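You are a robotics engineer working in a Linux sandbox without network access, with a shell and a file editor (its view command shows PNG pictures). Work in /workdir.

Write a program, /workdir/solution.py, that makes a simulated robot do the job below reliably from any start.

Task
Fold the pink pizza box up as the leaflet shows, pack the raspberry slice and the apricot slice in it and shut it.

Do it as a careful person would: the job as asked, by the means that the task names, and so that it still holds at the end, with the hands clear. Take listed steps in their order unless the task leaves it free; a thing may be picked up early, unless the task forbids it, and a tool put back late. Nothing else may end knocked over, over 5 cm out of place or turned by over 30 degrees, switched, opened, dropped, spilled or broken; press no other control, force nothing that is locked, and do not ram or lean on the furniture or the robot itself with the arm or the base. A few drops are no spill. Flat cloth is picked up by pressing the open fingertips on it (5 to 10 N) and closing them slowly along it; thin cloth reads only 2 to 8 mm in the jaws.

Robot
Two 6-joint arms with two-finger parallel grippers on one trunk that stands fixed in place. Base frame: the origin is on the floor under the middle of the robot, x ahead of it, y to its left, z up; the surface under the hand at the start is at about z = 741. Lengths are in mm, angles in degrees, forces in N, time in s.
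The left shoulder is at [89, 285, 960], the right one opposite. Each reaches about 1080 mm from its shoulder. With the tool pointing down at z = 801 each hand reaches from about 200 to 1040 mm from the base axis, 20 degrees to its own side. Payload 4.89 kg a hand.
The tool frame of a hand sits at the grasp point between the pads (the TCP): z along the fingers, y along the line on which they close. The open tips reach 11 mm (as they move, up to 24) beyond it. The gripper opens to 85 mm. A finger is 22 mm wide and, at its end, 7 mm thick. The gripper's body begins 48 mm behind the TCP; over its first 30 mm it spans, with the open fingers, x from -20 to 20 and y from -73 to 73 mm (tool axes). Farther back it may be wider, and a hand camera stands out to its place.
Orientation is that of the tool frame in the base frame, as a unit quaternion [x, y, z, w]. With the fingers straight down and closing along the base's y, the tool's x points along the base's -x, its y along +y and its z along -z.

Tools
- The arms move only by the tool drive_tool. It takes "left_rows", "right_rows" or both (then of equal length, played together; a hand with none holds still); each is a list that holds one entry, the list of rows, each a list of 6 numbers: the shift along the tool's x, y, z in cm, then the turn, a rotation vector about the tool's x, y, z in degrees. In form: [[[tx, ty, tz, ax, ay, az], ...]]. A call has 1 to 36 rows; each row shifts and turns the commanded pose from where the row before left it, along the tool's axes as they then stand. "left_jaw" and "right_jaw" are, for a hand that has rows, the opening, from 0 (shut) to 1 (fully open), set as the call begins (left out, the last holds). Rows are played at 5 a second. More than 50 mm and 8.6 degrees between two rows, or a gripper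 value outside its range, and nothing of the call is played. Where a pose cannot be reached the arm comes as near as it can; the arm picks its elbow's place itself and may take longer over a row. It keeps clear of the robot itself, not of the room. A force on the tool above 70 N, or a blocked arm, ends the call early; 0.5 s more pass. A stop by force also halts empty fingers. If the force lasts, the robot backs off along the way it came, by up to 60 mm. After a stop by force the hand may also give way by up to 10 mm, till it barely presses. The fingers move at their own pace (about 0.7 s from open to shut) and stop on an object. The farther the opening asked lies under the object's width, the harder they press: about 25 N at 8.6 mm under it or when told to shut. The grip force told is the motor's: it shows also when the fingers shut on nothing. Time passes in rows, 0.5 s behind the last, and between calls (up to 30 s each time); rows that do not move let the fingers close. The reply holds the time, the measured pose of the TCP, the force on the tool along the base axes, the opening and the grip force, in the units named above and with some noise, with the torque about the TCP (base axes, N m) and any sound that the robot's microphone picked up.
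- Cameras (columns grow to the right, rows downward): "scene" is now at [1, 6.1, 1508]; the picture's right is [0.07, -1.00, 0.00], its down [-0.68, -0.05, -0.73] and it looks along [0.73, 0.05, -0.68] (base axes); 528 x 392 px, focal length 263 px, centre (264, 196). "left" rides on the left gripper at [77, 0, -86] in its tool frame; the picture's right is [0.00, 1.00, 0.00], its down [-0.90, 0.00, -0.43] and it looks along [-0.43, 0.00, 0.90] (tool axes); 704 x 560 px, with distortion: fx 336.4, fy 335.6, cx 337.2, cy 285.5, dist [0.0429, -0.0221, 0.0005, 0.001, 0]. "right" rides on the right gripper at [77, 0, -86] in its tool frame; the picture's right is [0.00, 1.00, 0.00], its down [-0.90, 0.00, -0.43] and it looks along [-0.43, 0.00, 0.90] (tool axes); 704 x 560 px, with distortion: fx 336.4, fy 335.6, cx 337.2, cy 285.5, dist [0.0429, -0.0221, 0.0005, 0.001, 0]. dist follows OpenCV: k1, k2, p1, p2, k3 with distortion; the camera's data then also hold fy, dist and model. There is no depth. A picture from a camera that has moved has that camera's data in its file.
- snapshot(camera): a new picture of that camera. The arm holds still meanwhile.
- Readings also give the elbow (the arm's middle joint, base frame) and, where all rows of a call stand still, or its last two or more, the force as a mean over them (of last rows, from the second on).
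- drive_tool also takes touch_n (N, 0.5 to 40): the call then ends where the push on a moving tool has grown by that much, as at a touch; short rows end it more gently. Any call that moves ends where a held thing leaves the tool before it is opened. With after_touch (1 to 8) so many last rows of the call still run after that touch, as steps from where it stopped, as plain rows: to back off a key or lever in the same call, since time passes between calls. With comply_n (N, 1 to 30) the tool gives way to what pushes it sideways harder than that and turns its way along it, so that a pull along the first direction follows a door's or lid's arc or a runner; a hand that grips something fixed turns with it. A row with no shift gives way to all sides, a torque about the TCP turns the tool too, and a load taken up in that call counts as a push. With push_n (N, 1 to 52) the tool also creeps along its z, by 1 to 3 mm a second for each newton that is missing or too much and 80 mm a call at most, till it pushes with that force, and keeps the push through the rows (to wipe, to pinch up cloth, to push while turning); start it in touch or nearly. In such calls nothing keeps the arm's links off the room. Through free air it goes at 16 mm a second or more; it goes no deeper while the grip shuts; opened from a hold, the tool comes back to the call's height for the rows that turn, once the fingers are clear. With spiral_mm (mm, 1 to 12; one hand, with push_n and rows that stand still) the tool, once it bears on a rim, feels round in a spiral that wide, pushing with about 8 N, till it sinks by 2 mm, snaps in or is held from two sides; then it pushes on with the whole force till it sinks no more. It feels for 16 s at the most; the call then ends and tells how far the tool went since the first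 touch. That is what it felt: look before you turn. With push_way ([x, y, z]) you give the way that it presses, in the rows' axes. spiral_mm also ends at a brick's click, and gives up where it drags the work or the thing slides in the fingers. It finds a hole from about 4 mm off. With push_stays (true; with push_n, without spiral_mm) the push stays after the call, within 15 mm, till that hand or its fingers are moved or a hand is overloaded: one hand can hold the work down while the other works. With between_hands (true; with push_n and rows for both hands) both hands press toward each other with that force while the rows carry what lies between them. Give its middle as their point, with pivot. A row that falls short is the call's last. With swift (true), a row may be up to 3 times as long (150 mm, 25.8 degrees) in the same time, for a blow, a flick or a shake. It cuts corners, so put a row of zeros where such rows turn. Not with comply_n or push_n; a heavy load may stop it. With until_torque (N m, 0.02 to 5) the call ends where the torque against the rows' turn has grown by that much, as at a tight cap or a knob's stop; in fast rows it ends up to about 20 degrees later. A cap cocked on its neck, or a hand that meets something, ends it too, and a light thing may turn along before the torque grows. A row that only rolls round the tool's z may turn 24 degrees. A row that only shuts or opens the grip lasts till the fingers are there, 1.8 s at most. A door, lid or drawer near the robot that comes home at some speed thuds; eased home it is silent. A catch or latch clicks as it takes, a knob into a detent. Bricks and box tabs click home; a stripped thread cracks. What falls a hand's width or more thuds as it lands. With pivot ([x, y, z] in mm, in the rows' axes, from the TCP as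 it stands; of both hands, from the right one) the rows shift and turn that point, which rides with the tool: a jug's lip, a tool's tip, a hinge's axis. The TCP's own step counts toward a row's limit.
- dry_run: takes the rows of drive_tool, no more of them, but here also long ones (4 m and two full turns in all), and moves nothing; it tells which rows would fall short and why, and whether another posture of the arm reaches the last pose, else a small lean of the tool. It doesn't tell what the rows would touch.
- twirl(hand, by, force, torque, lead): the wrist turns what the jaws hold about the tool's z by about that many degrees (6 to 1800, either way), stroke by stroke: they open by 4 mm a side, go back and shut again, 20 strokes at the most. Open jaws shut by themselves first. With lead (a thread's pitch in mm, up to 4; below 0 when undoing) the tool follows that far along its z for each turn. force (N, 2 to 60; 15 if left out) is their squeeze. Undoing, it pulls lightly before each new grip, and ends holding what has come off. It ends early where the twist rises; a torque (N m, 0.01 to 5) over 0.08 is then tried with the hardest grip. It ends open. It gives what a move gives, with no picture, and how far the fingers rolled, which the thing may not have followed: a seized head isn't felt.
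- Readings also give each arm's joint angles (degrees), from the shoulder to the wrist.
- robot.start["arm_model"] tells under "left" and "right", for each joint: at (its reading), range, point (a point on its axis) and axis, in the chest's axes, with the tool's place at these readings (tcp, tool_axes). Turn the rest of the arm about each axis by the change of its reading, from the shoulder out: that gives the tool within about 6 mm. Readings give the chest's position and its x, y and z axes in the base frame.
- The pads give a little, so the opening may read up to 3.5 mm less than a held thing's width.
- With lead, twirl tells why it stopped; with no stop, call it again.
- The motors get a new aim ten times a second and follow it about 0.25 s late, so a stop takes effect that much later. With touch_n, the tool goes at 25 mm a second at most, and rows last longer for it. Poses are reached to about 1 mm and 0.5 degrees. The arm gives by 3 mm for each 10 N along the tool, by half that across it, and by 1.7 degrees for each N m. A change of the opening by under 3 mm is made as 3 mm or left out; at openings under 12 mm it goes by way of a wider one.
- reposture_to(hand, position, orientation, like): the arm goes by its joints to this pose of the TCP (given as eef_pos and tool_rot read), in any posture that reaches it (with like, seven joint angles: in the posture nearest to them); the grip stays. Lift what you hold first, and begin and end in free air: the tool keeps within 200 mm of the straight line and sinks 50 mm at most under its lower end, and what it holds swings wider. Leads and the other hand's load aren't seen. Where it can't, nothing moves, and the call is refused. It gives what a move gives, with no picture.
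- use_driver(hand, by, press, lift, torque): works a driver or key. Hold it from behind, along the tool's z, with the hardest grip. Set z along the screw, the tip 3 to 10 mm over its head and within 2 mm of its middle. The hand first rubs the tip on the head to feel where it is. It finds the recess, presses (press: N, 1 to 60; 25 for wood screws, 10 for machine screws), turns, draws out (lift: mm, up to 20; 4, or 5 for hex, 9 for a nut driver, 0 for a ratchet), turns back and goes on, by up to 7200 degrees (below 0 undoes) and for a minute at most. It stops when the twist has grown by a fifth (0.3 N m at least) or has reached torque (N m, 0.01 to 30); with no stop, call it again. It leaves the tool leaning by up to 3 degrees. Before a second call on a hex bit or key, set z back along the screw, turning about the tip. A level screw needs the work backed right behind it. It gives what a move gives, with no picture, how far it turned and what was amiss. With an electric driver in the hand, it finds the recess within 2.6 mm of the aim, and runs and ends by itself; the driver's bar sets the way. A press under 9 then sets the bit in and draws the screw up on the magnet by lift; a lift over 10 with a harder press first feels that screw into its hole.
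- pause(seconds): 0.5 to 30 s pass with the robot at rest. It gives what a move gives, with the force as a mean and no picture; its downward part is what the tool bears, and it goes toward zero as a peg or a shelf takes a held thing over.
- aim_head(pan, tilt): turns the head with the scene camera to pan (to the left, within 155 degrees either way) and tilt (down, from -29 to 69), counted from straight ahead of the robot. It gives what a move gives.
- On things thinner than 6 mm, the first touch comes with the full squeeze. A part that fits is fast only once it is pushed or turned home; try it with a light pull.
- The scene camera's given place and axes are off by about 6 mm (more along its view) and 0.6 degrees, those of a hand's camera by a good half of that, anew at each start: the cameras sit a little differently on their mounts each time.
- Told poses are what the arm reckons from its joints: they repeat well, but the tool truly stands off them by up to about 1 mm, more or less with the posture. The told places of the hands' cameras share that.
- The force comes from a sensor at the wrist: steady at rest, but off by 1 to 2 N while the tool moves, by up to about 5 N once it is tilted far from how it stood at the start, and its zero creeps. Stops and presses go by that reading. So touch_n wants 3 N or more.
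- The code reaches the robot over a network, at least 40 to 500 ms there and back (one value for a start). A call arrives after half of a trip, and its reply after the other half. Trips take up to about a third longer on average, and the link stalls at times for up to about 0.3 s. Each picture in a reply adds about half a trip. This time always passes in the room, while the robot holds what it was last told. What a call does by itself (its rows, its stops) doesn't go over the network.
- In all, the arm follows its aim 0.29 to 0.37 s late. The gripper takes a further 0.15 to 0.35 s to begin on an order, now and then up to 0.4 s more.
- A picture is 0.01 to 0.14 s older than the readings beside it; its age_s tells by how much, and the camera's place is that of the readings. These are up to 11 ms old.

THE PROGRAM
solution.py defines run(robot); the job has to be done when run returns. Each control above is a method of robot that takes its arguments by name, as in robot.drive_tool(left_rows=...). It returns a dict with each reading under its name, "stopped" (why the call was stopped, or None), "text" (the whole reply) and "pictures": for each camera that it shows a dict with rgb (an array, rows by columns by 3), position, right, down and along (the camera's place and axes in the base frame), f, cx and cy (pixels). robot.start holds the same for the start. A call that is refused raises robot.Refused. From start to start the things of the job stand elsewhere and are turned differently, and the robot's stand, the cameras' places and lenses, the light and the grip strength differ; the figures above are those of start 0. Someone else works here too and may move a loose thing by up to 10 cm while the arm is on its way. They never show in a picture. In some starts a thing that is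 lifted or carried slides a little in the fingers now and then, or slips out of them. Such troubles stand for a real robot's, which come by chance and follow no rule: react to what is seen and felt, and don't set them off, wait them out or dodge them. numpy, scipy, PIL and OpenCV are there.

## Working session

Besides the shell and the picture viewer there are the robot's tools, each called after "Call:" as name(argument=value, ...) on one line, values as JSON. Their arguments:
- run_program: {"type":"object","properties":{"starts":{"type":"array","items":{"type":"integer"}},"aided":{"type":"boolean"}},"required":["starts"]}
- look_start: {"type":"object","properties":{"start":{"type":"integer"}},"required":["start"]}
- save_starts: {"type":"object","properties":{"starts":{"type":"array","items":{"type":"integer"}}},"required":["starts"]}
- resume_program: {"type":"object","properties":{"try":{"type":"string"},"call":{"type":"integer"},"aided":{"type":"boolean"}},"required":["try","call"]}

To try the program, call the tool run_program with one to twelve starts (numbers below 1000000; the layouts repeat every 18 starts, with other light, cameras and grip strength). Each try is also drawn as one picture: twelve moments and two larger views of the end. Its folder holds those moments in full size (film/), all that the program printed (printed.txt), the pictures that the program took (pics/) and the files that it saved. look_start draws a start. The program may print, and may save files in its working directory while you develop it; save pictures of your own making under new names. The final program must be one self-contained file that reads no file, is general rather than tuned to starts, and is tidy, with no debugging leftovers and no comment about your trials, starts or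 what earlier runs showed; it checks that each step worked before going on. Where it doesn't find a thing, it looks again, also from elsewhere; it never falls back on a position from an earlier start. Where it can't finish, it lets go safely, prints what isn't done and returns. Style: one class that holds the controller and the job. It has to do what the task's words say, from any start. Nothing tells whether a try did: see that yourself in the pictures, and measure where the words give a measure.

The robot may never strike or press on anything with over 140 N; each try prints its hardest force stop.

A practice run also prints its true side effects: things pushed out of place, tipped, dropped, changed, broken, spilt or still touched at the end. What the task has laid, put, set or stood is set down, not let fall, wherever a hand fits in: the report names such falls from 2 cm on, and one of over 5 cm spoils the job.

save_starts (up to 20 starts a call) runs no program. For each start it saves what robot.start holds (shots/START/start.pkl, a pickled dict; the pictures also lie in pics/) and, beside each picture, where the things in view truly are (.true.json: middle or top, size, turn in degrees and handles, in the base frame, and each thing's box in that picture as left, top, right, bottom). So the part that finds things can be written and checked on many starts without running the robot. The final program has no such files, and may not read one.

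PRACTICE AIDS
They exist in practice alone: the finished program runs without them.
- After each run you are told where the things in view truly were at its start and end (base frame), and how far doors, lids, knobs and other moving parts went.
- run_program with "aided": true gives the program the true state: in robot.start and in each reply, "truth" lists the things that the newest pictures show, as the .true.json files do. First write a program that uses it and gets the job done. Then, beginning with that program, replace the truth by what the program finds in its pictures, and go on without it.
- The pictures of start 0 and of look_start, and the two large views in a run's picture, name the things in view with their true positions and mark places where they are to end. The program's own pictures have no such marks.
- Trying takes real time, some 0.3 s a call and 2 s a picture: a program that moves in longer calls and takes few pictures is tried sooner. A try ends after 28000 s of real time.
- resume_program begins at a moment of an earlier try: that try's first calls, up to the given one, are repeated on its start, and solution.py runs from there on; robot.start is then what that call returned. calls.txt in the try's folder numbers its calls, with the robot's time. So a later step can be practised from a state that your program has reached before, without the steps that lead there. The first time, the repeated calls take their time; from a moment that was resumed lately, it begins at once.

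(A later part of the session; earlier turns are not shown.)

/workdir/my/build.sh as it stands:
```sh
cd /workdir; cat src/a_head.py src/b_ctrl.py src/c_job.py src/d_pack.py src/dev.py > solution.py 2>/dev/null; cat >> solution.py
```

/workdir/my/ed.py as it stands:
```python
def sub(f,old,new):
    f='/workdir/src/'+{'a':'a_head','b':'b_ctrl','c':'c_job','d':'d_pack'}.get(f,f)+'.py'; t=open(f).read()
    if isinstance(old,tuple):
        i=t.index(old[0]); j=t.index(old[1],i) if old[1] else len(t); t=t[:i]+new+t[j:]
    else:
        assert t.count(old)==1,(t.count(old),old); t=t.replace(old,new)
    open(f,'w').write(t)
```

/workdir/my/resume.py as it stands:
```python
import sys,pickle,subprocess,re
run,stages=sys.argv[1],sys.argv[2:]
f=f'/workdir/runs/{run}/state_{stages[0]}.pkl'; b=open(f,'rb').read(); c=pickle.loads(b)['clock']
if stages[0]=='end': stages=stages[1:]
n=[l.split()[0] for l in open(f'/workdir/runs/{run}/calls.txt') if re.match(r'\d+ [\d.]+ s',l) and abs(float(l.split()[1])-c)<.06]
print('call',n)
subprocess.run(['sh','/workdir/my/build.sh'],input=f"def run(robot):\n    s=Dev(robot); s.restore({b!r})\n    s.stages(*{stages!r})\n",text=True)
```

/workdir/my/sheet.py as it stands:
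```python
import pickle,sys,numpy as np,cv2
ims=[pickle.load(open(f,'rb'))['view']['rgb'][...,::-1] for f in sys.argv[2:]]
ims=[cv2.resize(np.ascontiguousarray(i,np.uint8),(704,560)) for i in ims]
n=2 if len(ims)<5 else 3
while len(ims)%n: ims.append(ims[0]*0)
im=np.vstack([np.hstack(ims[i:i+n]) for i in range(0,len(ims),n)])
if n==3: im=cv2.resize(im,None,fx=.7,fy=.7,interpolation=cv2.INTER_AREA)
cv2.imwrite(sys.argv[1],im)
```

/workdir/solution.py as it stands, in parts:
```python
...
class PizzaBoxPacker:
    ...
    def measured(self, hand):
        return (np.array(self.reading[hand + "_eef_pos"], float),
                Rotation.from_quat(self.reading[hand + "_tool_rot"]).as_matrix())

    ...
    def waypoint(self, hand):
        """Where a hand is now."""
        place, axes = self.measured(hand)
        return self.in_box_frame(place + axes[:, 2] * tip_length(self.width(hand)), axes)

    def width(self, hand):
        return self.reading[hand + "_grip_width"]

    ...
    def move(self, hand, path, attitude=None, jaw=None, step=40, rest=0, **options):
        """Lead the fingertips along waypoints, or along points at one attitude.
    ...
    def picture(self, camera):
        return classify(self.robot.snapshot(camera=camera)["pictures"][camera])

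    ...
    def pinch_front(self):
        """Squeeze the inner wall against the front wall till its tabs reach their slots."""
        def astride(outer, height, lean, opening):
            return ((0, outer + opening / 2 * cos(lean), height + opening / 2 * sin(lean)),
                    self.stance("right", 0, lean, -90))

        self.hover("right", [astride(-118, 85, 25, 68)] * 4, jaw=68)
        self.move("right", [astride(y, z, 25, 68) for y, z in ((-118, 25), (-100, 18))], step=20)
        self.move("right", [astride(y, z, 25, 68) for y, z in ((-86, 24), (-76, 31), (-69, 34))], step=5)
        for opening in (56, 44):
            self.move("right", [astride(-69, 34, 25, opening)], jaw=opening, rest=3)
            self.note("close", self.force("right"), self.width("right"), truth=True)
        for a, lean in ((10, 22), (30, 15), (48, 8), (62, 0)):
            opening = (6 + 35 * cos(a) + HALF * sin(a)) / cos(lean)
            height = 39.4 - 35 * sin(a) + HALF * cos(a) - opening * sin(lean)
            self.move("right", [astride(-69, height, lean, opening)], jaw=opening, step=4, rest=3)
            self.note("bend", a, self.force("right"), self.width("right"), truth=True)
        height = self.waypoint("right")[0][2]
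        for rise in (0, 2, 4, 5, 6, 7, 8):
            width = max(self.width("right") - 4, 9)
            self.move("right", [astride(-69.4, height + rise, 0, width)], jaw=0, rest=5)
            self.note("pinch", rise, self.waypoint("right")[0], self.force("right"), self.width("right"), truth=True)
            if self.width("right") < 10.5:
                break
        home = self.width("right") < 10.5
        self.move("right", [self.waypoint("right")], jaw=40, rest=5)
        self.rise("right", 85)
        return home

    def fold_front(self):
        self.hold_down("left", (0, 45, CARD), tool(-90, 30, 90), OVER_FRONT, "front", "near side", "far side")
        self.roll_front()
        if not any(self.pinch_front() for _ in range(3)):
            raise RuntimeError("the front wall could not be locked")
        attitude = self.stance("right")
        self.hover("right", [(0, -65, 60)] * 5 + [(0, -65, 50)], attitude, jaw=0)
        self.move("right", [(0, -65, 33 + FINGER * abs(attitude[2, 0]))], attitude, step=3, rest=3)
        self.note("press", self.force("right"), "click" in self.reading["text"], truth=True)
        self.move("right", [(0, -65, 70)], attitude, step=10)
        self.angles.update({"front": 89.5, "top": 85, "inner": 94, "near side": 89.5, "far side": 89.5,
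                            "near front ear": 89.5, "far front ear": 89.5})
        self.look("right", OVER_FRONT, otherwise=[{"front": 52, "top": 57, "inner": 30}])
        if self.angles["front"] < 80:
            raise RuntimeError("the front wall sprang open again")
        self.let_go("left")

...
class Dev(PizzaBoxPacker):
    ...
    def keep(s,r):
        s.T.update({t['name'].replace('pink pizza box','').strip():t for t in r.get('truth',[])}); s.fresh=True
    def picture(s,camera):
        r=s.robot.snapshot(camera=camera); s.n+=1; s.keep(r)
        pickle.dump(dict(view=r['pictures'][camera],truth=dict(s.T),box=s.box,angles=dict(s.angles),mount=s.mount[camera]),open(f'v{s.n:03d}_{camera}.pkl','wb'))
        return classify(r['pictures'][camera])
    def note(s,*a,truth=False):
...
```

Call:
run_program(starts=[0,3,4,7,13,17], aided=true)

```text
start 0: the program ran to its end; ended at 348 s after 170 calls; force stops 1, the hardest at 70 N; side effects: none; picture: runs/037_start0/film.png
truly, at the start (base frame, mm): pink pizza box middle [827.0, 199.0, 742.0], turned 23.0 degrees; raspberry slice middle [767.0, -8.0, 761.0], turned -32.0 degrees; pink pizza box inside top [826.0, 200.0, 744.0], turned 23.0 degrees; apricot slice middle [845.0, -131.0, 761.0], turned 10.0 degrees; pink pizza box left lid wing middle [674.0, 324.0, 742.0], turned to 0.0 degrees (shut 90.0, open 0.0); pink pizza box lid flap middle [728.0, 430.0, 742.0], turned to 0.0 degrees (shut 90.0, open 0.0); pink pizza box lid middle [759.0, 357.0, 742.0], turned to 0.0 degrees (shut 90.0, open 0.0); pink pizza box left back ear middle [700.0, 240.0, 742.0], turned to 0.0 degrees (shut 90.0, open 0.0); pink pizza box back wall middle [792.0, 280.0, 742.0], turned to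 -0.0 degrees (shut 90.0, open 0.0); pink pizza box right lid wing middle [843.0, 395.0, 742.0], turned to 0.0 degrees (shut 90.0, open 0.0); pink pizza box left side middle [734.0, 159.0, 742.0], turned to 0.0 degrees (shut 90.0, open 0.0); pink pizza box right back ear middle [885.0, 319.0, 742.0], turned to 0.0 degrees (shut 90.0, open 0.0); pastry board middle [840.0, -87.0, 747.0], turned -83.0 degrees; pink pizza box right side middle [920.0, 238.0, 742.0], turned to 0.0 degrees (shut 90.0, open 0.0); pink pizza box left front ear middle [769.0, 76.0, 742.0], turned to -0.0 degrees (shut 90.0, open 0.0)
truly, at the end (base frame, mm): pink pizza box middle [728.0, 231.0, 743.0], turned 2.0 degrees; raspberry slice middle [767.0, -8.0, 761.0], turned -32.0 degrees; pink pizza box inside top [728.0, 232.0, 744.0], turned 2.0 degrees; apricot slice middle [845.0, -131.0, 761.0], turned 10.0 degrees; pink pizza box left lid wing middle [631.0, 402.0, 743.0], turned to 0.0 degrees (shut 90.0, open 0.0); pink pizza box lid flap middle [720.0, 482.0, 742.0], turned to 0.0 degrees (shut 90.0, open 0.0); pink pizza box lid middle [723.0, 403.0, 743.0], turned to -0.0 degrees (shut 90.0, open 0.0); pink pizza box left back ear middle [665.0, 299.0, 763.0], turned to 78.5 degrees (shut 90.0, open 0.0)
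truly, parts that move: pink pizza box left lid wing turns from 90 (shut) to 0 (open) degrees: 0 at the start, 0 to 0 on the way, 0 at the end; pink pizza box lid flap turns from 90 (shut) to 0 (open) degrees: 0 at the start, 0 to 0 on the way, 0 at the end; pink pizza box lid turns from 90 (shut) to 0 (open) degrees: 0 at the start, 0 to 0 on the way, -0 at the end; pink pizza box left back ear turns from 90 (shut) to 0 (open) degrees: 0 at the start, -78.2 to 149.4 on the way, 78.5 at the end; pink pizza box back wall turns from 90 (shut) to 0 (open) degrees: -0 at the start, -0.4 to 2.3 on the way, 0 at the end; pink pizza box right lid wing turns from 90 (shut) to 0 (open) degrees: 0 at the start, 0 to 0 on the way, 0 at the end; pink pizza box left side turns from 90 (shut) to 0 (open) degrees: 0 at the start, 0 to 160.5 on the way, 85.7 at the end; pink pizza box right back ear turns from 90 (shut) to 0 (open) degrees: 0 at the start, -76.7 to 148.7 on the way, 77.8 at the end

start 3: the program ran to its end; ended at 266 s after 126 calls; force stops 0; side effects: none; picture: runs/037_start3/film.png
truly, at the start (base frame, mm): pink pizza box middle [831.0, 308.0, 738.0], turned 37.0 degrees; raspberry slice middle [839.0, 23.0, 757.0], turned 34.0 degrees; pink pizza box inside top [830.0, 310.0, 740.0], turned 37.0 degrees; apricot slice middle [978.0, -3.0, 757.0], turned 48.0 degrees; pink pizza box left lid wing middle [652.0, 391.0, 738.0], turned to 0.0 degrees (shut 90.0, open 0.0); pink pizza box left front ear middle [806.0, 175.0, 738.0], turned to -0.0 degrees (shut 90.0, open 0.0); pink pizza box left back ear middle [698.0, 317.0, 738.0], turned to 0.0 degrees (shut 90.0, open 0.0); pink pizza box lid flap middle [679.0, 508.0,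 738.0], turned to 0.0 degrees (shut 90.0, open 0.0); pastry board middle [946.0, 29.0, 743.0], turned -45.0 degrees; pink pizza box lid middle [727.0, 445.0, 738.0], turned to 0.0 degrees (shut 90.0, open 0.0); pink pizza box left side middle [751.0, 247.0, 738.0], turned to 0.0 degrees (shut 90.0, open 0.0); pink pizza box back wall middle [777.0, 379.0, 738.0], turned to -0.0 degrees (shut 90.0, open 0.0)
truly, at the end (base frame, mm): pink pizza box middle [743.0, 246.0, 738.0], turned 30.0 degrees; raspberry slice middle [839.0, 23.0, 757.0], turned 34.0 degrees; pink pizza box inside top [742.0, 247.0, 740.0], turned 30.0 degrees; apricot slice middle [978.0, -3.0, 757.0], turned 48.0 degrees; pink pizza box lid flap middle [617.0, 463.0, 738.0], turned to 0.0 degrees (shut 90.0, open 0.0); pink pizza box left lid wing middle [576.0, 351.0, 738.0], turned to 0.0 degrees (shut 90.0, open 0.0); pink pizza box lid middle [657.0, 395.0, 738.0], turned to -0.0 degrees (shut 90.0, open 0.0); pink pizza box right lid wing middle [734.0, 443.0, 738.0], turned to 0.0 degrees (shut 90.0, open 0.0); pink pizza box left back ear middle [655.0, 276.0, 759.0], turned to 78.3 degrees (shut 90.0, open 0.0)
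truly, parts that move: pink pizza box left lid wing turns from 90 (shut) to 0 (open) degrees: 0 at the start, 0 to 0 on the way, 0 at the end; pink pizza box left front ear turns from 90 (shut) to 0 (open) degrees: -0 at the start, -78.8 to 0.1 on the way, -40.2 at the end; pink pizza box left back ear turns from 90 (shut) to 0 (open) degrees: 0 at the start, -78.7 to 148.5 on the way, 78.3 at the end; pink pizza box lid flap turns from 90 (shut) to 0 (open) degrees: 0 at the start, 0 to 0 on the way, 0 at the end; pink pizza box lid turns from 90 (shut) to 0 (open) degrees: 0 at the start, 0 to 0 on the way, -0 at the end; pink pizza box left side turns from 90 (shut) to 0 (open) degrees: 0 at the start, 0 to 160.7 on the way, 86.4 at the end; pink pizza box back wall turns from 90 (shut) to 0 (open) degrees: -0 at the start, -0 to -0 on the way, 0 at the end; pink pizza box right lid wing turns from 90 (shut) to 0 (open) degrees: 0 at the start, 0 to 0 on the way, 0 at the end

start 4: the program ran to its end; ended at 159 s after 74 calls; force stops 0; side effects: none; picture: runs/037_start4/film.png
truly, at the start (base frame, mm): pink pizza box middle [806.0, 16.0, 748.0], turned -1.0 degrees; raspberry slice middle [703.0, -180.0, 765.0], turned -18.0 degrees; pink pizza box inside top [806.0, 17.0, 749.0], turned -1.0 degrees; apricot slice middle [757.0, -311.0, 767.0], turned -17.0 degrees; pink pizza box left back ear middle [708.0, 106.0, 748.0], turned to 0.0 degrees (shut 90.0, open 0.0); pink pizza box left lid wing middle [719.0, 193.0, 748.0], turned to 0.0 degrees (shut 90.0, open 0.0); pink pizza box left side middle [705.0, 18.0, 748.0], turned to 0.0 degrees (shut 90.0, open 0.0); pastry board middle [773.0, -269.0, 752.0], turned -110.0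 degrees; pink pizza box lid middle [811.0, 188.0, 748.0], turned to 0.0 degrees (shut 90.0, open 0.0); pink pizza box back wall middle [809.0, 104.0, 748.0], turned to -0.0 degrees (shut 90.0, open 0.0); pink pizza box left front ear middle [703.0, -72.0, 748.0], turned to -0.0 degrees (shut 90.0, open 0.0); pink pizza box lid flap middle [813.0, 267.0, 748.0], turned to 0.0 degrees (shut 90.0, open 0.0); pink pizza box inner wall middle [803.0, -118.0, 748.0], turned to 0.0 degrees (shut 90.0, open 0.0); pink pizza box wall top middle [804.0, -96.0, 748.0], turned to 0.0 degrees (shut 90.0, open 0.0)
truly, at the end (base frame, mm): pink pizza box middle [771.0, 161.0, 748.0], turned -6.0 degrees; raspberry slice middle [703.0, -180.0, 765.0], turned -18.0 degrees; pink pizza box inside top [771.0, 162.0, 749.0], turned -6.0 degrees; apricot slice middle [757.0, -311.0, 767.0], turned -17.0 degrees; pink pizza box left lid wing middle [697.0, 344.0, 748.0], turned to 0.0 degrees (shut 90.0, open 0.0)
truly, parts that move: pink pizza box left back ear turns from 90 (shut) to 0 (open) degrees: 0 at the start, 0 to 0 on the way, 0 at the end; pink pizza box left lid wing turns from 90 (shut) to 0 (open) degrees: 0 at the start, 0 to 0 on the way, 0 at the end; pink pizza box left side turns from 90 (shut) to 0 (open) degrees: 0 at the start, 0 to 0 on the way, -0 at the end; pink pizza box lid turns from 90 (shut) to 0 (open) degrees: 0 at the start, 0 to 0 on the way, 0 at the end; pink pizza box back wall turns from 90 (shut) to 0 (open) degrees: -0 at the start, -0 to -0 on the way, -0 at the end; pink pizza box left front ear turns from 90 (shut) to 0 (open) degrees: -0 at the start, -0 to 0.1 on the way, 0.1 at the end; pink pizza box lid flap turns from 90 (shut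) to 0 (open) degrees: 0 at the start, 0 to 0 on the way, -0 at the end; pink pizza box inner wall turns from 90 (shut) to 0 (open) degrees: 0 at the start, 0 to 0 on the way, -0 at the end

start 7: the program ran to its end; ended at 426 s after 215 calls; force stops 0; side effects: none; picture: runs/037_start7/film.png
truly, at the start (base frame, mm): pink pizza box middle [823.0, 117.0, 742.0], turned -6.0 degrees; raspberry slice middle [828.0, -67.0, 760.0], turned 61.0 degrees; pink pizza box inside top [823.0, 119.0, 743.0], turned -6.0 degrees; apricot slice middle [786.0, -211.0, 761.0], turned -3.0 degrees; pink pizza box left back ear middle [732.0, 216.0, 742.0], turned to 0.0 degrees (shut 90.0, open 0.0); pink pizza box left lid wing middle [751.0, 301.0, 742.0], turned to 0.0 degrees (shut 90.0, open 0.0); pink pizza box left side middle [722.0, 129.0, 742.0], turned to 0.0 degrees (shut 90.0, open 0.0); pink pizza box back wall middle [833.0, 206.0, 742.0], turned to -0.0 degrees (shut 90.0, open 0.0); pink pizza box lid middle [842.0, 289.0, 742.0], turned to -0.0 degrees (shut 90.0, open 0.0); pink pizza box left front ear middle [713.0, 39.0, 742.0], turned to 0.0 degrees (shut 90.0, open 0.0); pink pizza box lid flap middle [851.0, 367.0, 742.0], turned to 0.0 degrees (shut 90.0, open 0.0); pink pizza box front wall middle [813.0, 29.0, 742.0], turned to -0.0 degrees (shut 90.0, open 0.0); pink pizza box wall top middle [810.0, 6.0, 742.0], turned to 0.0 degrees (shut 90.0, open 0.0); pink pizza box right lid wing middle [933.0, 281.0, 742.0], turned to 0.0 degrees (shut 90.0, open 0.0); pink pizza box right back ear middle [933.0, 194.0, 742.0], turned to 0.0 degrees (shut 90.0, open 0.0); pastry board middle [791.0, -166.0, 746.0], turned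 -96.0 degrees
truly, at the end (base frame, mm): pink pizza box middle [773.0, 176.0, 742.0], turned -14.0 degrees; raspberry slice middle [828.0, -67.0, 760.0], turned 61.0 degrees; pink pizza box inside top [773.0, 178.0, 743.0], turned -14.0 degrees; apricot slice middle [786.0, -211.0, 761.0], turned -3.0 degrees
truly, parts that move: pink pizza box left back ear turns from 90 (shut) to 0 (open) degrees: 0 at the start, -75.9 to 147.6 on the way, 77 at the end; pink pizza box left lid wing turns from 90 (shut) to 0 (open) degrees: 0 at the start, 0 to 0 on the way, 0 at the end; pink pizza box left side turns from 90 (shut) to 0 (open) degrees: 0 at the start, 0 to 159.9 on the way, 82.6 at the end; pink pizza box back wall turns from 90 (shut) to 0 (open) degrees: -0 at the start, -0.4 to 3.3 on the way, 0.2 at the end; pink pizza box lid turns from 90 (shut) to 0 (open) degrees: -0 at the start, -0.4 to -0 on the way, -0.2 at the end; pink pizza box left front ear turns from 90 (shut) to 0 (open) degrees: 0 at the start, -75.9 to 150.9 on the way, 80.9 at the end; pink pizza box lid flap turns from 90 (shut) to 0 (open) degrees: 0 at the start, 0 to 0 on the way, 0 at the end; pink pizza box front wall turns from 90 (shut) to 0 (open) degrees: -0 at the start, -0.1 to 92.1 on the way, 51.2 at the end

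start 13: the program ran to its end; ended at 363 s after 165 calls; force stops 0; side effects: none; picture: runs/037_start13/film.png
truly, at the start (base frame, mm): pink pizza box middle [796.0, 208.0, 734.0], turned 8.0 degrees; raspberry slice middle [833.0, 3.0, 753.0], turned -2.0 degrees; pink pizza box inside top [796.0, 210.0, 736.0], turned 8.0 degrees; apricot slice middle [903.0, -135.0, 753.0], turned 0.0 degrees; pink pizza box left back ear middle [684.0, 283.0, 734.0], turned to 0.0 degrees (shut 90.0, open 0.0); pink pizza box left lid wing middle [682.0, 370.0, 734.0], turned to 0.0 degrees (shut 90.0, open 0.0); pink pizza box left side middle [696.0, 195.0, 734.0], turned to 0.0 degrees (shut 90.0, open 0.0); pink pizza box back wall middle [784.0, 296.0, 734.0], turned to -0.0 degrees (shut 90.0, open 0.0); pink pizza box lid middle [773.0, 379.0, 734.0], turned to 0.0 degrees (shut 90.0, open 0.0); pink pizza box lid flap middle [763.0, 458.0, 734.0], turned to 0.0 degrees (shut 90.0, open 0.0); pink pizza box left front ear middle [708.0, 106.0, 734.0], turned to -0.0 degrees (shut 90.0, open 0.0); pink pizza box front wall middle [807.0, 120.0, 734.0], turned to -0.0 degrees (shut 90.0, open 0.0); pink pizza box right lid wing middle [864.0, 394.0, 734.0], turned to 0.0 degrees (shut 90.0, open 0.0); pink pizza box right back ear middle [884.0, 309.0, 734.0], turned to 0.0 degrees (shut 90.0, open 0.0); pastry board middle [905.0, -90.0, 739.0], turned -93.0 degrees; pink pizza box wall top middle [810.0, 98.0, 734.0], turned to 0.0 degrees (shut 90.0, open 0.0)
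truly, at the end (base frame, mm): pink pizza box middle [746.0, 208.0, 735.0], turned 6.0 degrees; raspberry slice middle [833.0, 3.0, 753.0], turned -2.0 degrees; pink pizza box inside top [746.0, 210.0, 736.0], turned 6.0 degrees; apricot slice middle [903.0, -135.0, 753.0], turned 0.0 degrees; pink pizza box left lid wing middle [636.0, 372.0, 735.0], turned to 0.0 degrees (shut 90.0, open 0.0); pink pizza box lid flap middle [719.0, 458.0, 734.0], turned to 0.0 degrees (shut 90.0, open 0.0); pink pizza box lid middle [728.0, 379.0, 735.0], turned to -0.0 degrees (shut 90.0, open 0.0)
truly, parts that move: pink pizza box left back ear turns from 90 (shut) to 0 (open) degrees: 0 at the start, -78.2 to 146.9 on the way, 77.6 at the end; pink pizza box left lid wing turns from 90 (shut) to 0 (open) degrees: 0 at the start, 0 to 0 on the way, 0 at the end; pink pizza box left side turns from 90 (shut) to 0 (open) degrees: 0 at the start, 0 to 160.5 on the way, 90 at the end; pink pizza box back wall turns from 90 (shut) to 0 (open) degrees: -0 at the start, -0.4 to 0.3 on the way, 0 at the end; pink pizza box lid turns from 90 (shut) to 0 (open) degrees: 0 at the start, 0 to 0.1 on the way, -0 at the end; pink pizza box lid flap turns from 90 (shut) to 0 (open) degrees: 0 at the start, 0 to 0 on the way, 0 at the end; pink pizza box left front ear turns from 90 (shut) to 0 (open) degrees: -0 at the start, -78.3 to 149 on the way, 86.7 at the end; pink pizza box front wall turns from 90 (shut) to 0 (open) degrees: -0 at the start, -0.1 to 90.6 on the way, 49.5 at the end

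start 17: the program ran to its end; ended at 365 s after 177 calls; force stops 0; side effects: none; picture: runs/037_start17/film.png
truly, at the start (base frame, mm): pink pizza box middle [751.0, 263.0, 739.0], turned 20.0 degrees; raspberry slice middle [828.0, -128.0, 755.0], turned -173.0 degrees; pink pizza box inside top [751.0, 265.0, 741.0], turned 20.0 degrees; apricot slice middle [823.0, -62.0, 758.0], turned 18.0 degrees; pink pizza box left lid wing middle [607.0, 397.0, 739.0], turned to 0.0 degrees (shut 90.0, open 0.0); pink pizza box left back ear middle [627.0, 313.0, 739.0], turned to 0.0 degrees (shut 90.0, open 0.0); pink pizza box lid middle [694.0, 426.0, 739.0], turned to 0.0 degrees (shut 90.0, open 0.0); pink pizza box lid flap middle [668.0, 500.0, 739.0], turned to 0.0 degrees (shut 90.0, open 0.0); pink pizza box back wall middle [722.0, 347.0, 739.0], turned to -0.0 degrees (shut 90.0, open 0.0); pink pizza box left side middle [656.0, 230.0, 739.0], turned to 0.0 degrees (shut 90.0, open 0.0); pink pizza box right lid wing middle [779.0, 459.0, 739.0], turned to 0.0 degrees (shut 90.0, open 0.0); pink pizza box right back ear middle [817.0, 380.0, 739.0], turned to 0.0 degrees (shut 90.0, open 0.0); pastry board middle [812.0, -18.0, 744.0], turned -75.0 degrees; pink pizza box right side middle [847.0, 297.0, 739.0], turned to 0.0 degrees (shut 90.0, open 0.0); pink pizza box left front ear middle [686.0, 145.0, 739.0], turned to -0.0 degrees (shut 90.0, open 0.0); pink pizza box front wall middle [781.0, 180.0, 739.0], turned to -0.0 degrees (shut 90.0, open 0.0)
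truly, at the end (base frame, mm): pink pizza box middle [698.0, 253.0, 739.0], turned 7.0 degrees; raspberry slice middle [828.0, -128.0, 755.0], turned -173.0 degrees; pink pizza box inside top [698.0, 254.0, 741.0], turned 7.0 degrees; apricot slice middle [823.0, -62.0, 758.0], turned 18.0 degrees; pink pizza box left lid wing middle [587.0, 416.0, 739.0], turned to 0.0 degrees (shut 90.0, open 0.0); pink pizza box lid flap middle [669.0, 502.0, 739.0], turned to 0.0 degrees (shut 90.0, open 0.0); pink pizza box lid middle [679.0, 424.0, 739.0], turned to -0.0 degrees (shut 90.0, open 0.0); pink pizza box left back ear middle [631.0, 315.0, 758.0], turned to 78.8 degrees (shut 90.0, open 0.0); pink pizza box back wall middle [688.0, 341.0, 739.0], turned to 0.0 degrees (shut 90.0, open 0.0)
truly, parts that move: pink pizza box left lid wing turns from 90 (shut) to 0 (open) degrees: 0 at the start, 0 to 0 on the way, 0 at the end; pink pizza box left back ear turns from 90 (shut) to 0 (open) degrees: 0 at the start, -78.9 to 150.1 on the way, 78.8 at the end; pink pizza box lid turns from 90 (shut) to 0 (open) degrees: 0 at the start, -0.1 to 0 on the way, -0 at the end; pink pizza box lid flap turns from 90 (shut) to 0 (open) degrees: 0 at the start, 0 to 0 on the way, 0 at the end; pink pizza box back wall turns from 90 (shut) to 0 (open) degrees: -0 at the start, -0.4 to -0 on the way, 0 at the end; pink pizza box left side turns from 90 (shut) to 0 (open) degrees: 0 at the start, 0 to 161.1 on the way, 90.3 at the end; pink pizza box right lid wing turns from 90 (shut) to 0 (open) degrees: 0 at the start, 0 to 0 on the way, 0 at the end; pink pizza box right back ear turns from 90 (shut) to 0 (open) degrees: 0 at the start, -77.3 to 150 on the way, 78.6 at the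 end
```

```bash
cd /workdir; for s in 0 3 4 7 13 17; do echo "--- $s"; grep -c . runs/037_start$s/log.txt; grep -B7 FAILED runs/037_start$s/log.txt | cut -c1-170; done
```

```text
--- 0
76
317.5  pinch 0 [0.11 -54.8 11.4] [0.77 -4 2] 35.7  
319.4  pinch 2 [0.12 -54.6 11.4] [0.89 -3.3 -2.2] 35.7  
321.3  pinch 4 [0.22 -54.4 12.5] [1.6 -3 -4.1] 35.7  
323.2  pinch 5 [0.12 -54.5 13.4] [2 -3.2 -3.9] 35.7  
325.1  pinch 6 [0.08 -54.3 14.4] [1.1 -3.2 -4.3] 34.8  
327  pinch 7 [0.07 -54.7 15.4] [1.4 -3.1 -4.1] 34.8  
328.9  pinch 8 [-0 -54.6 16.5] [1.3 -2.6 -4.5] 34.8  
FAILED RuntimeError('the right arm was held up (stopped in row 3 (left hand): the force on the tool passed its limit at 70 N (the readings are from after the stop); the c
--- 3
45
220.5  gauge 78  
228.4  ear near back ear [0.44 0.55 0.8]  
232.4 v21 look left 0.97 [-0.1 -0.1 -0.1] [87.4 85.6] | nS=86.4 nB=78.3
232.4  gauge 78  
242.8 v22 look right 0.91 [-2.8 -1.1 -0.2] [85.5 86.9]  
248.7 v23 look right 0.93 [-0 -0.7 0.17] [86.4 86.2] | OFF=[0.83 0.59 -0.4]
248.7  hold left [-0.5 0.85 -0.8] [-0.9 1.8 42.6]  
FAILED RuntimeError("the box is out of the right arm's reach") 
--- 4
19
91.4 v11 look left 0.95 [-0.4 3.8 0.52] []  
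105.7 v14 calibrate right 0.97 [770.4 161 746.7 -5.4] [0.06 0.41 0.12 1.7 0.57 -4.1]  
== fold_sides 105.7
111.1 v15 look left 0.89 [0.22 0.57 -0.3] [] | OFF=[0.56 -1.6 -0.3]
117.9 v16 look left 0.85 [-0.1 0.26 0.03] []  
117.9  hold right [-0.1 -0.2 -0.6] [-1.1 -3.6 40.3]  
127.2  feel 6 [0.02 -0.1 -3.7] [-0.1 -2.4 3.7]  
FAILED RuntimeError('the fingers felt nothing where the box should be') 
--- 7
104
394.8  pinch 0 [0.7 -53.8 13.9] [2.1 -4 0.3] 37.9  
396.7  pinch 2 [0.72 -53.9 14] [0.95 -3.2 0.6] 37.9  
398.5  pinch 4 [0.56 -53.8 16.4] [-0.2 -2.8 0.2] 37.9  
400.4  pinch 5 [0.8 -54 17] [3.4 -2.2 0.4] 37.9  
402.3  pinch 6 [0.66 -53 18.6] [1.7 -3 0.6] 37.9  
404.2  pinch 7 [0.45 -53.8 19.2] [2.8 -2.3 0] 37.9  
406.1  pinch 8 [0.92 -53.4 21.6] [0.55 -2.3 0.2] 37.9  
FAILED RuntimeError('the front wall could not be locked') 
--- 13
71
325.5  bend 30 [0.55 -3.2 4.7] 37.6  
327.1  bend 48 [-0.1 -1.4 0.8] 31.2  
329  bend 62 [-0.5 -5.1 6.7] 23.2  
331.8  pinch 0 [0.74 -62.3 13.5] [-0.1 -7.1 1.4] 14.7  
333.9  pinch 2 [0.74 -65.4 13.4] [2.4 -1.8 -2.1] 9.1  
342.6  press [-3.4 3 13.9] False  
345.9 v30 look right 0.99 [0.97 -0.5 -0.2] [] | OFF=[-0.7 0.94 -0.1] fS=88.6 nF=86.7 fF=85.4 front=49.5 inner=58.6
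FAILED RuntimeError('the front wall sprang open again') 
--- 17
75
329.1  bend 10 [0.21 -5.8 5.4] 46  
331.6  bend 30 [0.04 -5.5 3.3] 40  
333.4  bend 48 [1.3 -1.1 4.2] 34.8  
335  bend 62 [3 -0.8 0.3] 24.4  
336.9  pinch 0 [0.31 -64.3 8.4] [0.33 -12.3 1.6] 9.2  
345.4  press [-3.9 0.07 16.7] False  
348.5 v31 look right 0.99 [0.25 0.14 -0.3] [] | fS=89.5 nF=86.9 fF=86.2 front=49.6 top=41.7 inner=59
FAILED RuntimeError('the front wall sprang open again') 
```

```bash
cd /workdir && cut -c1-150 runs/037_start0/log.txt | head -69; tail -2 runs/037_start0/log.txt | cut -c 150-500; echo; cut -c1-150 runs/037_start4/log.txt | head -12
```

```text
== make_room 0.0
23.3 v6 calibrate left 0.96 [826.6 198.4 741.4 23] [-0.4 0.1 0.11 -0.9 -2 1] | OFF=[-0.6 -3.7 0.27]
28.4  goal [726.6 228.4 741.4 2] [[98.8 37.4 17.8] 5.3] | OFF=[0.58 0.45 0]
32.4 v8 look left 0.99 [-0.3 0.15 -0] []  
39.8  feel 9 [-0.4 -0.4 -5.4] [-1.8 0.97 6.8]  
49.7 v9 look left 0.92 [-92.5 15 -20] []  
56.2  feel 7 [-0 -0.3 -5.2] [-2.3 0.42 5.3]  
61.9 v10 look left 0.93 [-6 10.9 -0.8] []  
73.8 v13 calibrate right 0.96 [727.6 224.8 741.4 2.1] [0.18 -0.1 0.48 -1.7 1.4 -1.8]  
== fold_sides 73.8
78.1 v14 look left 0.85 [0.25 -0.4 0.1] []  
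83.3 v15 look left 0.9 [0.07 0.39 0.03] []  
83.3  hold right [-0.9 -0.5 -0.2] [-3.5 -3 41.6]  
91.2  feel 6 [-0 -0 -4] [-0.2 -0.1 3.6]  
94.6  feel 9 [7.5 -0.2 -0.4] [-4.1 -1.5 -0.3]  
99.8  prise near side [-10.8 0.42 4.4]  
108.6  stand near side [-4.7 0.48 0.9]  
112.7  over near side [-0.6 0.12 15.3]  
116.9 v16 look left 0.97 [1.6 -0 -0.5] [83.3 -36.7 -36.4] | nS=82.6 nB=-35.7 nF=-35.7
124  over near side [-6.3 0.98 15.3]  
128.2 v17 look left 0.97 [0.14 0.12 -0] [89.3 -40.7 -40.1] | nS=89.1 nB=-39.5 nF=-39.5
136.1  feel 6 [-0.2 -0.5 -4.4] [-0.5 -0.1 2.9]  
139.3  feel 9 [-7.7 0.11 0.72] [6.2 -0.7 -2.1]  
144.5  prise far side [9 0.24 3.7]  
153.2  stand far side [3.8 0.49 1.7]  
157.3  over far side [-4.3 1.3 16.2]  
161.3 v18 look left 0.99 [-1 0.17 0.41] [81.9 -34.4 -34.5] | fS=81.6 fB=-34.4 fF=-34.4
168.1  over far side [-2.5 1.2 15.8]  
172.1 v19 look left 0.97 [0.2 0.37 0] [88.4 -39.3 -36.9] | fS=88.4 fB=-38.3 fF=-38.3
== fold_ears 172.1
179.2  ear far back ear [-1.2 -1 0.3]  
182.9 v20 look left 0.97 [0.29 -0.2 0.03] [89.4 85.9] | fS=85.2 fB=78
182.9  gauge 78  
190.3  ear near back ear [0.36 -1 0.4]  
193.9 v21 look left 0.97 [0.09 0.35 -0] [86.4 85.6] | nS=85.8 nB=78.6
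193.9  gauge 78  
203.7 v22 look right 0.98 [-1.9 -0.8 -0.3] [85.5 86.7]  
208.9 v23 look right 0.99 [0.3 -0 -0] [85 86.6]  
208.9  hold left [-1 0.4 -0.9] [-3.6 -3.1 43.8]  
216.1  ear far front ear [0.46 -1.3 -1.1]  
219.9 v24 look right 0.99 [0.27 0.41 -0.1] [85 85] | fS=83.3 fF=75.9
219.9  gauge 76  
227  ear near front ear [1.8 -1.3 -0.6]  
230.6 v25 look right 0.99 [0.15 -0 0.01] [85.1 84.9] | nF=77.7
230.6  gauge 78  
== crease_front 232.6
240.2 v26 look left 1 [-0.7 0.44 0.17] [86.1 84.9]  
245.4 v27 look left 1 [0.03 -0.2 0.01] [85.9 84.6]  
245.4  hold right [-0.2 -0.2 -0.5] [-0.6 -3.1 41.9]  
252.5  grip 2.7 [-2 -2.7 0.2]  
255.8  swung [1.6 0.65 -9.6]  
261.3  down [-0.7 -4.1 3.7]  
269.1 v28 look left 1 [1.5 2 0.18] [18.9 90.3 81.8] | nS=89.3 fS=80.6 nF=79.7 front=19.8
== fold_front 269.1
276.3 v29 look right 0.93 [-0.3 0.23 -0.2] [20.5 84.2 81.6]  
281.5 v30 look right 0.93 [0.34 0.12 -0] [20.4 84 81.8]  
281.5  hold left [-0.6 0.1 -1] [-5 -0.7 44.8]  
289.1  stand front [0.13 -2.3 1.1]  
294.2  roll [0.19 2.9 1.6]  
296.7  rolled  
306.3  close [0.01 -2.8 -1.5] 57.3  
307.8  close [2.3 -1.8 0.4] 44.7  
310.1  bend 10 [0.27 -4.1 2.9] 45.6  
312.4  bend 30 [-0.3 -5.5 2.8] 40.5  
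314.1  bend 48 [0.81 -2.8 3.9] 37.2  
315.6  bend 62 [0.53 -2.2 4.1] 35.7  
317.5  pinch 0 [0.11 -54.8 11.4] [0.77 -4 2] 35.7  
319.4  pinch 2 [0.12 -54.6 11.4] [0.89 -3.3 -2.2] 35.7  
321.3  pinch 4 [0.22 -54.4 12.5] [1.6 -3 -4.1] 35.7  



== make_room 0.0
29.2 v6 calibrate left 0.95 [806.1 16.2 748.2 -1.6] [0.01 -0.3 0.12 0.84 -0.1 1.7] | OFF=[1.8 2 0.14]
36.1  goal [771.1 166.2 748.2 -4.6] [[35.4 43.5 26.4] 17.8] | OFF=[-0.1 -0.2 0.62]
41.7 v8 look left 0.94 [0.18 0.09 0.02] []  
51.1  feel 9 [-0.2 -0.1 -6.8] [-0.9 -0.1 3.4]  
62.8 v9 look left 0.91 [-32.1 117.6 -6.8] []  
70.3  feel 7 [-0.1 0.44 -5] [-0.3 0.66 3.7]  
77.4 v10 look left 0.92 [-3 23.7 2.2] []  
85  feel 7 [0.56 -0.3 -5.4] [-1.1 -0.2 3.8]  
91.4 v11 look left 0.95 [-0.4 3.8 0.52] []  
105.7 v14 calibrate right 0.97 [770.4 161 746.7 -5.4] [0.06 0.41 0.12 1.7 0.57 -4.1]  
== fold_sides 105.7
```

```bash
cd /workdir && for s in 7 13 17; do echo "--- $s"; sed -n '/== fold_front/,$p' runs/037_start$s/log.txt | head -16 | cut -c1-150; done
```

```text
--- 7
== fold_front 280.2
287.4 v30 look right 0.98 [-0.2 -1.5 0.29] [19.2 86.7 82.5]  
292.6 v31 look right 0.97 [-0 0.1 -0] [19.3 88.1 82.2]  
292.6  hold left [-0.7 -0.3 -2.1] [-3.4 -4.8 42.7]  
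300.2  stand front [0.04 -2.8 0.5]  
305.2  roll [-1.5 9.5 42.3]  
307.7  rolled  
317  close [-0.3 -3.5 1.7] 56.4  
318.5  close [-1.6 -2.6 1.7] 45.1  
320.8  bend 10 [-1.7 -5.2 6.8] 47.5  
323.1  bend 30 [-2 -8.1 7.4] 43.2  
324.8  bend 48 [0.49 -3.4 7.2] 39.1  
326.3  bend 62 [1 0.54 6.4] 37.2  
328.2  pinch 0 [-0 -53.2 14.4] [1.4 -3 1.1] 37.2  
330  pinch 2 [-0.3 -53.2 15.5] [2.4 -2.7 0.9] 37.2  
331.9  pinch 4 [0.09 -52.5 19] [0.29 -2.1 -0.2] 37.2  
--- 13
== fold_front 279.1
286.9 v28 look right 1 [0.36 -0.4 -0.1] [20 86.3 83.1]  
293 v29 look right 1 [0.22 0.19 0.01] [19.9 88.3 83.5]  
293  hold left [-0.5 -0.5 -1.4] [-4 -1.5 41.9]  
301.1  stand front [0.1 -1.8 0.7]  
306.4  roll [-1.7 3.4 2.8]  
309.1  rolled  
319.4  close [-1 -0.8 -1] 56.8  
321.1  close [-0.8 -1.9 -0.4] 42.9  
323.6  bend 10 [0.43 -2.5 2.8] 42.9  
325.5  bend 30 [0.55 -3.2 4.7] 37.6  
327.1  bend 48 [-0.1 -1.4 0.8] 31.2  
329  bend 62 [-0.5 -5.1 6.7] 23.2  
331.8  pinch 0 [0.74 -62.3 13.5] [-0.1 -7.1 1.4] 14.7  
333.9  pinch 2 [0.74 -65.4 13.4] [2.4 -1.8 -2.1] 9.1  
342.6  press [-3.4 3 13.9] False  
--- 17
== fold_front 287.1
294.5 v29 look right 1 [-0.7 0.41 -0.1] [20 87.5 81.6]  
300 v30 look right 1 [0.17 0.08 -0] [19.9 83.6 81.8]  
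300  hold left [-0.6 -0.1 0.03] [-3.4 -2.1 40]  
307.9  stand front [1.3 -1.9 -0.1]  
313  roll [0.43 3.6 2]  
315.6  rolled  
325.2  close [-1.5 -2.3 0.1] 56.8  
326.8  close [1.7 -2.5 0.5] 46  
329.1  bend 10 [0.21 -5.8 5.4] 46  
331.6  bend 30 [0.04 -5.5 3.3] 40  
333.4  bend 48 [1.3 -1.1 4.2] 34.8  
335  bend 62 [3 -0.8 0.3] 24.4  
336.9  pinch 0 [0.31 -64.3 8.4] [0.33 -12.3 1.6] 9.2  
345.4  press [-3.9 0.07 16.7] False  
348.5 v31 look right 0.99 [0.25 0.14 -0.3] [] | fS=89.5 nF=86.9 fF=86.2 front=49.6 top=41.7 inner=59
```

```bash
cd /workdir && grep -n "" runs/037_start4/calls.txt | sed -n '55,64p' | cut -c1-330; grep "70 N" runs/037_start0/calls.txt | cut -c1-600; grep -A1 FAILED runs/037_start0/log.txt | cut -c100-600
cd my; python3 - <<'E'
from ed import sub
sub('dev',"if truth and s.T and s.verbose: s.keep(s.robot.snapshot(camera='scene'))","if truth and s.T and s.verbose:\n            s.keep(s.robot.snapshot(camera='scene'))\n            if s.verbose is not True: s.picture(s.verbose)")
sub('c','''        home = self.width("right") < 10.5
''','''        home = self.width("right") < 10.5
        if home:
            for force in (20, 35, 50):
                self.aim["right"] = self.measured("right")
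                self.move("right", [], rest=6, push_n=force)
                self.note("seat", force, self.waypoint("right")[0], self.force("right"), self.width("right"), self.reading["right_gripper_force"], self.reading["text"].count("click"), truth=True)
            self.aim["right"] = self.measured("right")
''')
E
cd ..; sed -i 's/s=Dev(robot); s.restore/s=Dev(robot); s.verbose={os.environ.get("V",True)!r}; s.restore/; s/^import sys,/import os,sys,/; s/os.environ.get("V",True)/V/' my/resume.py; sed -i '2i V=os.environ.get("V",True)' my/resume.py; V=right python3 my/resume.py 037_start0 fold_front; sed -i 's/for _ in range(3)):$/for _ in range(1)):/; s/for rise in (0, 2, 4, 5, 6, 7, 8)/for rise in (0, 2, 4)/' solution.py
```

```text
55:55 117.9 s drive_tool
56:56 118.3 s snapshot
57:57 123.5 s drive_tool
58:58 125.1 s drive_tool
59:59 127.2 s drive_tool
60:60 128.8 s drive_tool
61:61 131.1 s drive_tool
62:62 133.0 s drive_tool
63:63 134.8 s drive_tool
64:64 136.7 s drive_tool
 passed its limit at 70 N (the readings are from after the stop); the commanded pose is now the measured one)') 

call ['132']
```

Call:
resume_program(try="037_start0", call=132, aided=true)

```text
start 0: the program ran to its end; ended at 327 s after 52 calls; force stops 1, the hardest at 70 N; side effects: bake box is still touched; bake box front is still touched; bake box inner is still touched; picture: runs/038_start0/film.png
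truly, at the start (base frame, mm): pink pizza box middle [827.0, 199.0, 742.0], turned 23.0 degrees; raspberry slice middle [767.0, -8.0, 761.0], turned -32.0 degrees; pink pizza box inside top [826.0, 200.0, 744.0], turned 23.0 degrees; apricot slice middle [845.0, -131.0, 761.0], turned 10.0 degrees; pink pizza box left lid wing middle [674.0, 324.0, 742.0], turned to 0.0 degrees (shut 90.0, open 0.0); pink pizza box lid flap middle [728.0, 430.0, 742.0], turned to 0.0 degrees (shut 90.0, open 0.0); pink pizza box lid middle [759.0, 357.0, 742.0], turned to 0.0 degrees (shut 90.0, open 0.0); pink pizza box left back ear middle [700.0, 240.0, 742.0], turned to 0.0 degrees (shut 90.0, open 0.0); pink pizza box back wall middle [792.0, 280.0, 742.0], turned to -0.0 degrees (shut 90.0, open 0.0); pink pizza box right lid wing middle [843.0, 395.0, 742.0], turned to 0.0 degrees (shut 90.0, open 0.0); pink pizza box left side middle [734.0, 159.0, 742.0], turned to 0.0 degrees (shut 90.0, open 0.0); pink pizza box right back ear middle [885.0, 319.0, 742.0], turned to 0.0 degrees (shut 90.0, open 0.0); pastry board middle [840.0, -87.0, 747.0], turned -83.0 degrees; pink pizza box right side middle [920.0, 238.0, 742.0], turned to 0.0 degrees (shut 90.0, open 0.0); pink pizza box left front ear middle [769.0, 76.0, 742.0], turned to -0.0 degrees (shut 90.0, open 0.0)
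truly, at the end (base frame, mm): pink pizza box middle [731.0, 230.0, 742.0], turned 2.0 degrees; raspberry slice middle [767.0, -8.0, 761.0], turned -32.0 degrees; pink pizza box inside top [731.0, 232.0, 744.0], turned 2.0 degrees; apricot slice middle [845.0, -131.0, 761.0], turned 10.0 degrees; pink pizza box inner wall middle [733.0, 172.0, 768.0], turned to 110.9 degrees (shut 90.0, open 0.0); pink pizza box front wall middle [734.0, 161.0, 762.0], turned to 88.7 degrees (shut 90.0, open 0.0); pink pizza box wall top middle [734.0, 163.0, 784.0], turned to 48.8 degrees (shut 90.0, open 0.0); pink pizza box back wall middle [728.0, 319.0, 742.0], turned to -0.0 degrees (shut 90.0, open 0.0); pink pizza box left front ear middle [675.0, 162.0, 763.0], turned to 89.3 degrees (shut 90.0, open 0.0); pink pizza box left back ear middle [668.0, 298.0, 763.0], turned to 78.6 degrees (shut 90.0, open 0.0); pink pizza box right back ear middle [789.0, 303.0, 763.0], turned to 77.9 degrees (shut 90.0, open 0.0); pink pizza box left side middle [649.0, 227.0, 762.0], turned to 87.2 degrees (shut 90.0, open 0.0); pink pizza box right side middle [814.0, 233.0, 762.0], turned to 87.2 degrees (shut 90.0, open 0.0); pink pizza box lid middle [725.0, 402.0, 742.0], turned to 0.0 degrees (shut 90.0, open 0.0); pink pizza box left lid wing middle [633.0, 402.0, 742.0], turned to 0.0 degrees (shut 90.0, open 0.0); pink pizza box right lid wing middle [816.0, 408.0, 742.0], turned to 0.0 degrees (shut 90.0, open 0.0)
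truly, parts that move: pink pizza box left lid wing turns from 90 (shut) to 0 (open) degrees: 0 at the start, 0 to 0 on the way, 0 at the end; pink pizza box lid flap turns from 90 (shut) to 0 (open) degrees: 0 at the start, 0 to 0 on the way, 0 at the end; pink pizza box lid turns from 90 (shut) to 0 (open) degrees: 0 at the start, 0 to 0 on the way, 0 at the end; pink pizza box left back ear turns from 90 (shut) to 0 (open) degrees: 0 at the start, -78.2 to 149.4 on the way, 78.6 at the end; pink pizza box back wall turns from 90 (shut) to 0 (open) degrees: -0 at the start, -0.4 to 0.4 on the way, -0 at the end; pink pizza box right lid wing turns from 90 (shut) to 0 (open) degrees: 0 at the start, 0 to 0 on the way, 0 at the end; pink pizza box left side turns from 90 (shut) to 0 (open) degrees: 0 at the start, 0 to 160.5 on the way, 87.2 at the end; pink pizza box right back ear turns from 90 (shut) to 0 (open) degrees: 0 at the start, -76.7 to 148.7 on the way, 77.9 at the end
```

```bash
cd /workdir && cut -c1-170 runs/038_start0/log.txt | head -30; ls runs/038_start0 | grep -c pkl
```

```text
== fold_front 269.1
276 v1 look right 0.94 [-0.3 0.47 -0.2] [20.2 83.8 82.3] | nS=89.3 fS=80.6 nB=78.6 fB=77.9 nF=79.7 fF=75.5 front=19.8
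281.2 v2 look right 0.93 [0.26 0.84 -0.1] [20.2 83.8 82]  
281.2  hold left [-0.6 -0.5 -0.7] [-3.6 -3.7 43]  
288.8  stand front [0.64 -1.9 0] | nS=84 fS=79.2 nF=88.8 fF=88.4 front=85.5 top=6.9 inner=5.7
294.1  roll [0.27 2.3 1.7] | nS=86.2 fS=86.1 front=88.3 top=58.9 inner=100.2
297.1  rolled | nF=83.5 front=50.2 top=28.9 inner=51.6
306.9  close [-0.2 -2.2 -1.1] 56.7 | nS=85.1 fS=85 nF=89.4 front=88.8
308.6  close [1.2 -2.2 0.3] 44.4  
311.1  bend 10 [0.58 -3.7 1.7] 45.3 | front=87.1 top=36.4 inner=68.1
313.1  bend 30 [2.4 -3.5 2.2] 39.6 | front=84.5 top=41.6 inner=79.9
315  bend 48 [-0.4 -3.7 4.3] 33.6 | top=36.1 inner=97.7
316.9  bend 62 [-0.7 -2.2 0.4] 25.2 | nS=86.2 fS=86.2 front=89 top=41.9 inner=109.3
319  pinch 0 [0.98 -64 8.2] [-3.9 -15.1 1.4] 9.6 | front=90.7 top=57.4 inner=121.5
321.1  seat 20 [1.2 -63.7 8] [-6.6 -15.7 20.1] 9.3 20.8 0 | OFF=[1.2 2.2 0.22] top=59.8 inner=119.5
323.2  seat 35 [2.7 -63.3 3] [-7.6 -18.2 34] 9.3 20.1 0  
325.3  seat 50 [2.9 -63.2 2.8] [-12.1 -21.4 50.1] 9.3 19.9 0  
FAILED RuntimeError('the right arm was held up (stopped in row 3 (right hand): the force on the tool passed its limit at 70 N (the readings are from after the stop); the 
16
```

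```bash
cd /workdir && ls runs/038_start0/*.pkl | tr '\n' ' ' | sed 's#runs/038_start0/##g'; python3 my/sheet.py /tmp/s038.png runs/038_start0/v00[479]*.pkl runs/038_start0/v01[124]*.pkl
```

```text
state_fold_front.pkl v001_right.pkl v002_right.pkl v003_right.pkl v004_right.pkl v005_right.pkl v006_right.pkl v007_right.pkl v008_right.pkl v009_right.pkl v010_right.pkl v011_right.pkl v012_right.pkl v013_right.pkl v014_right.pkl v015_right.pkl 
```

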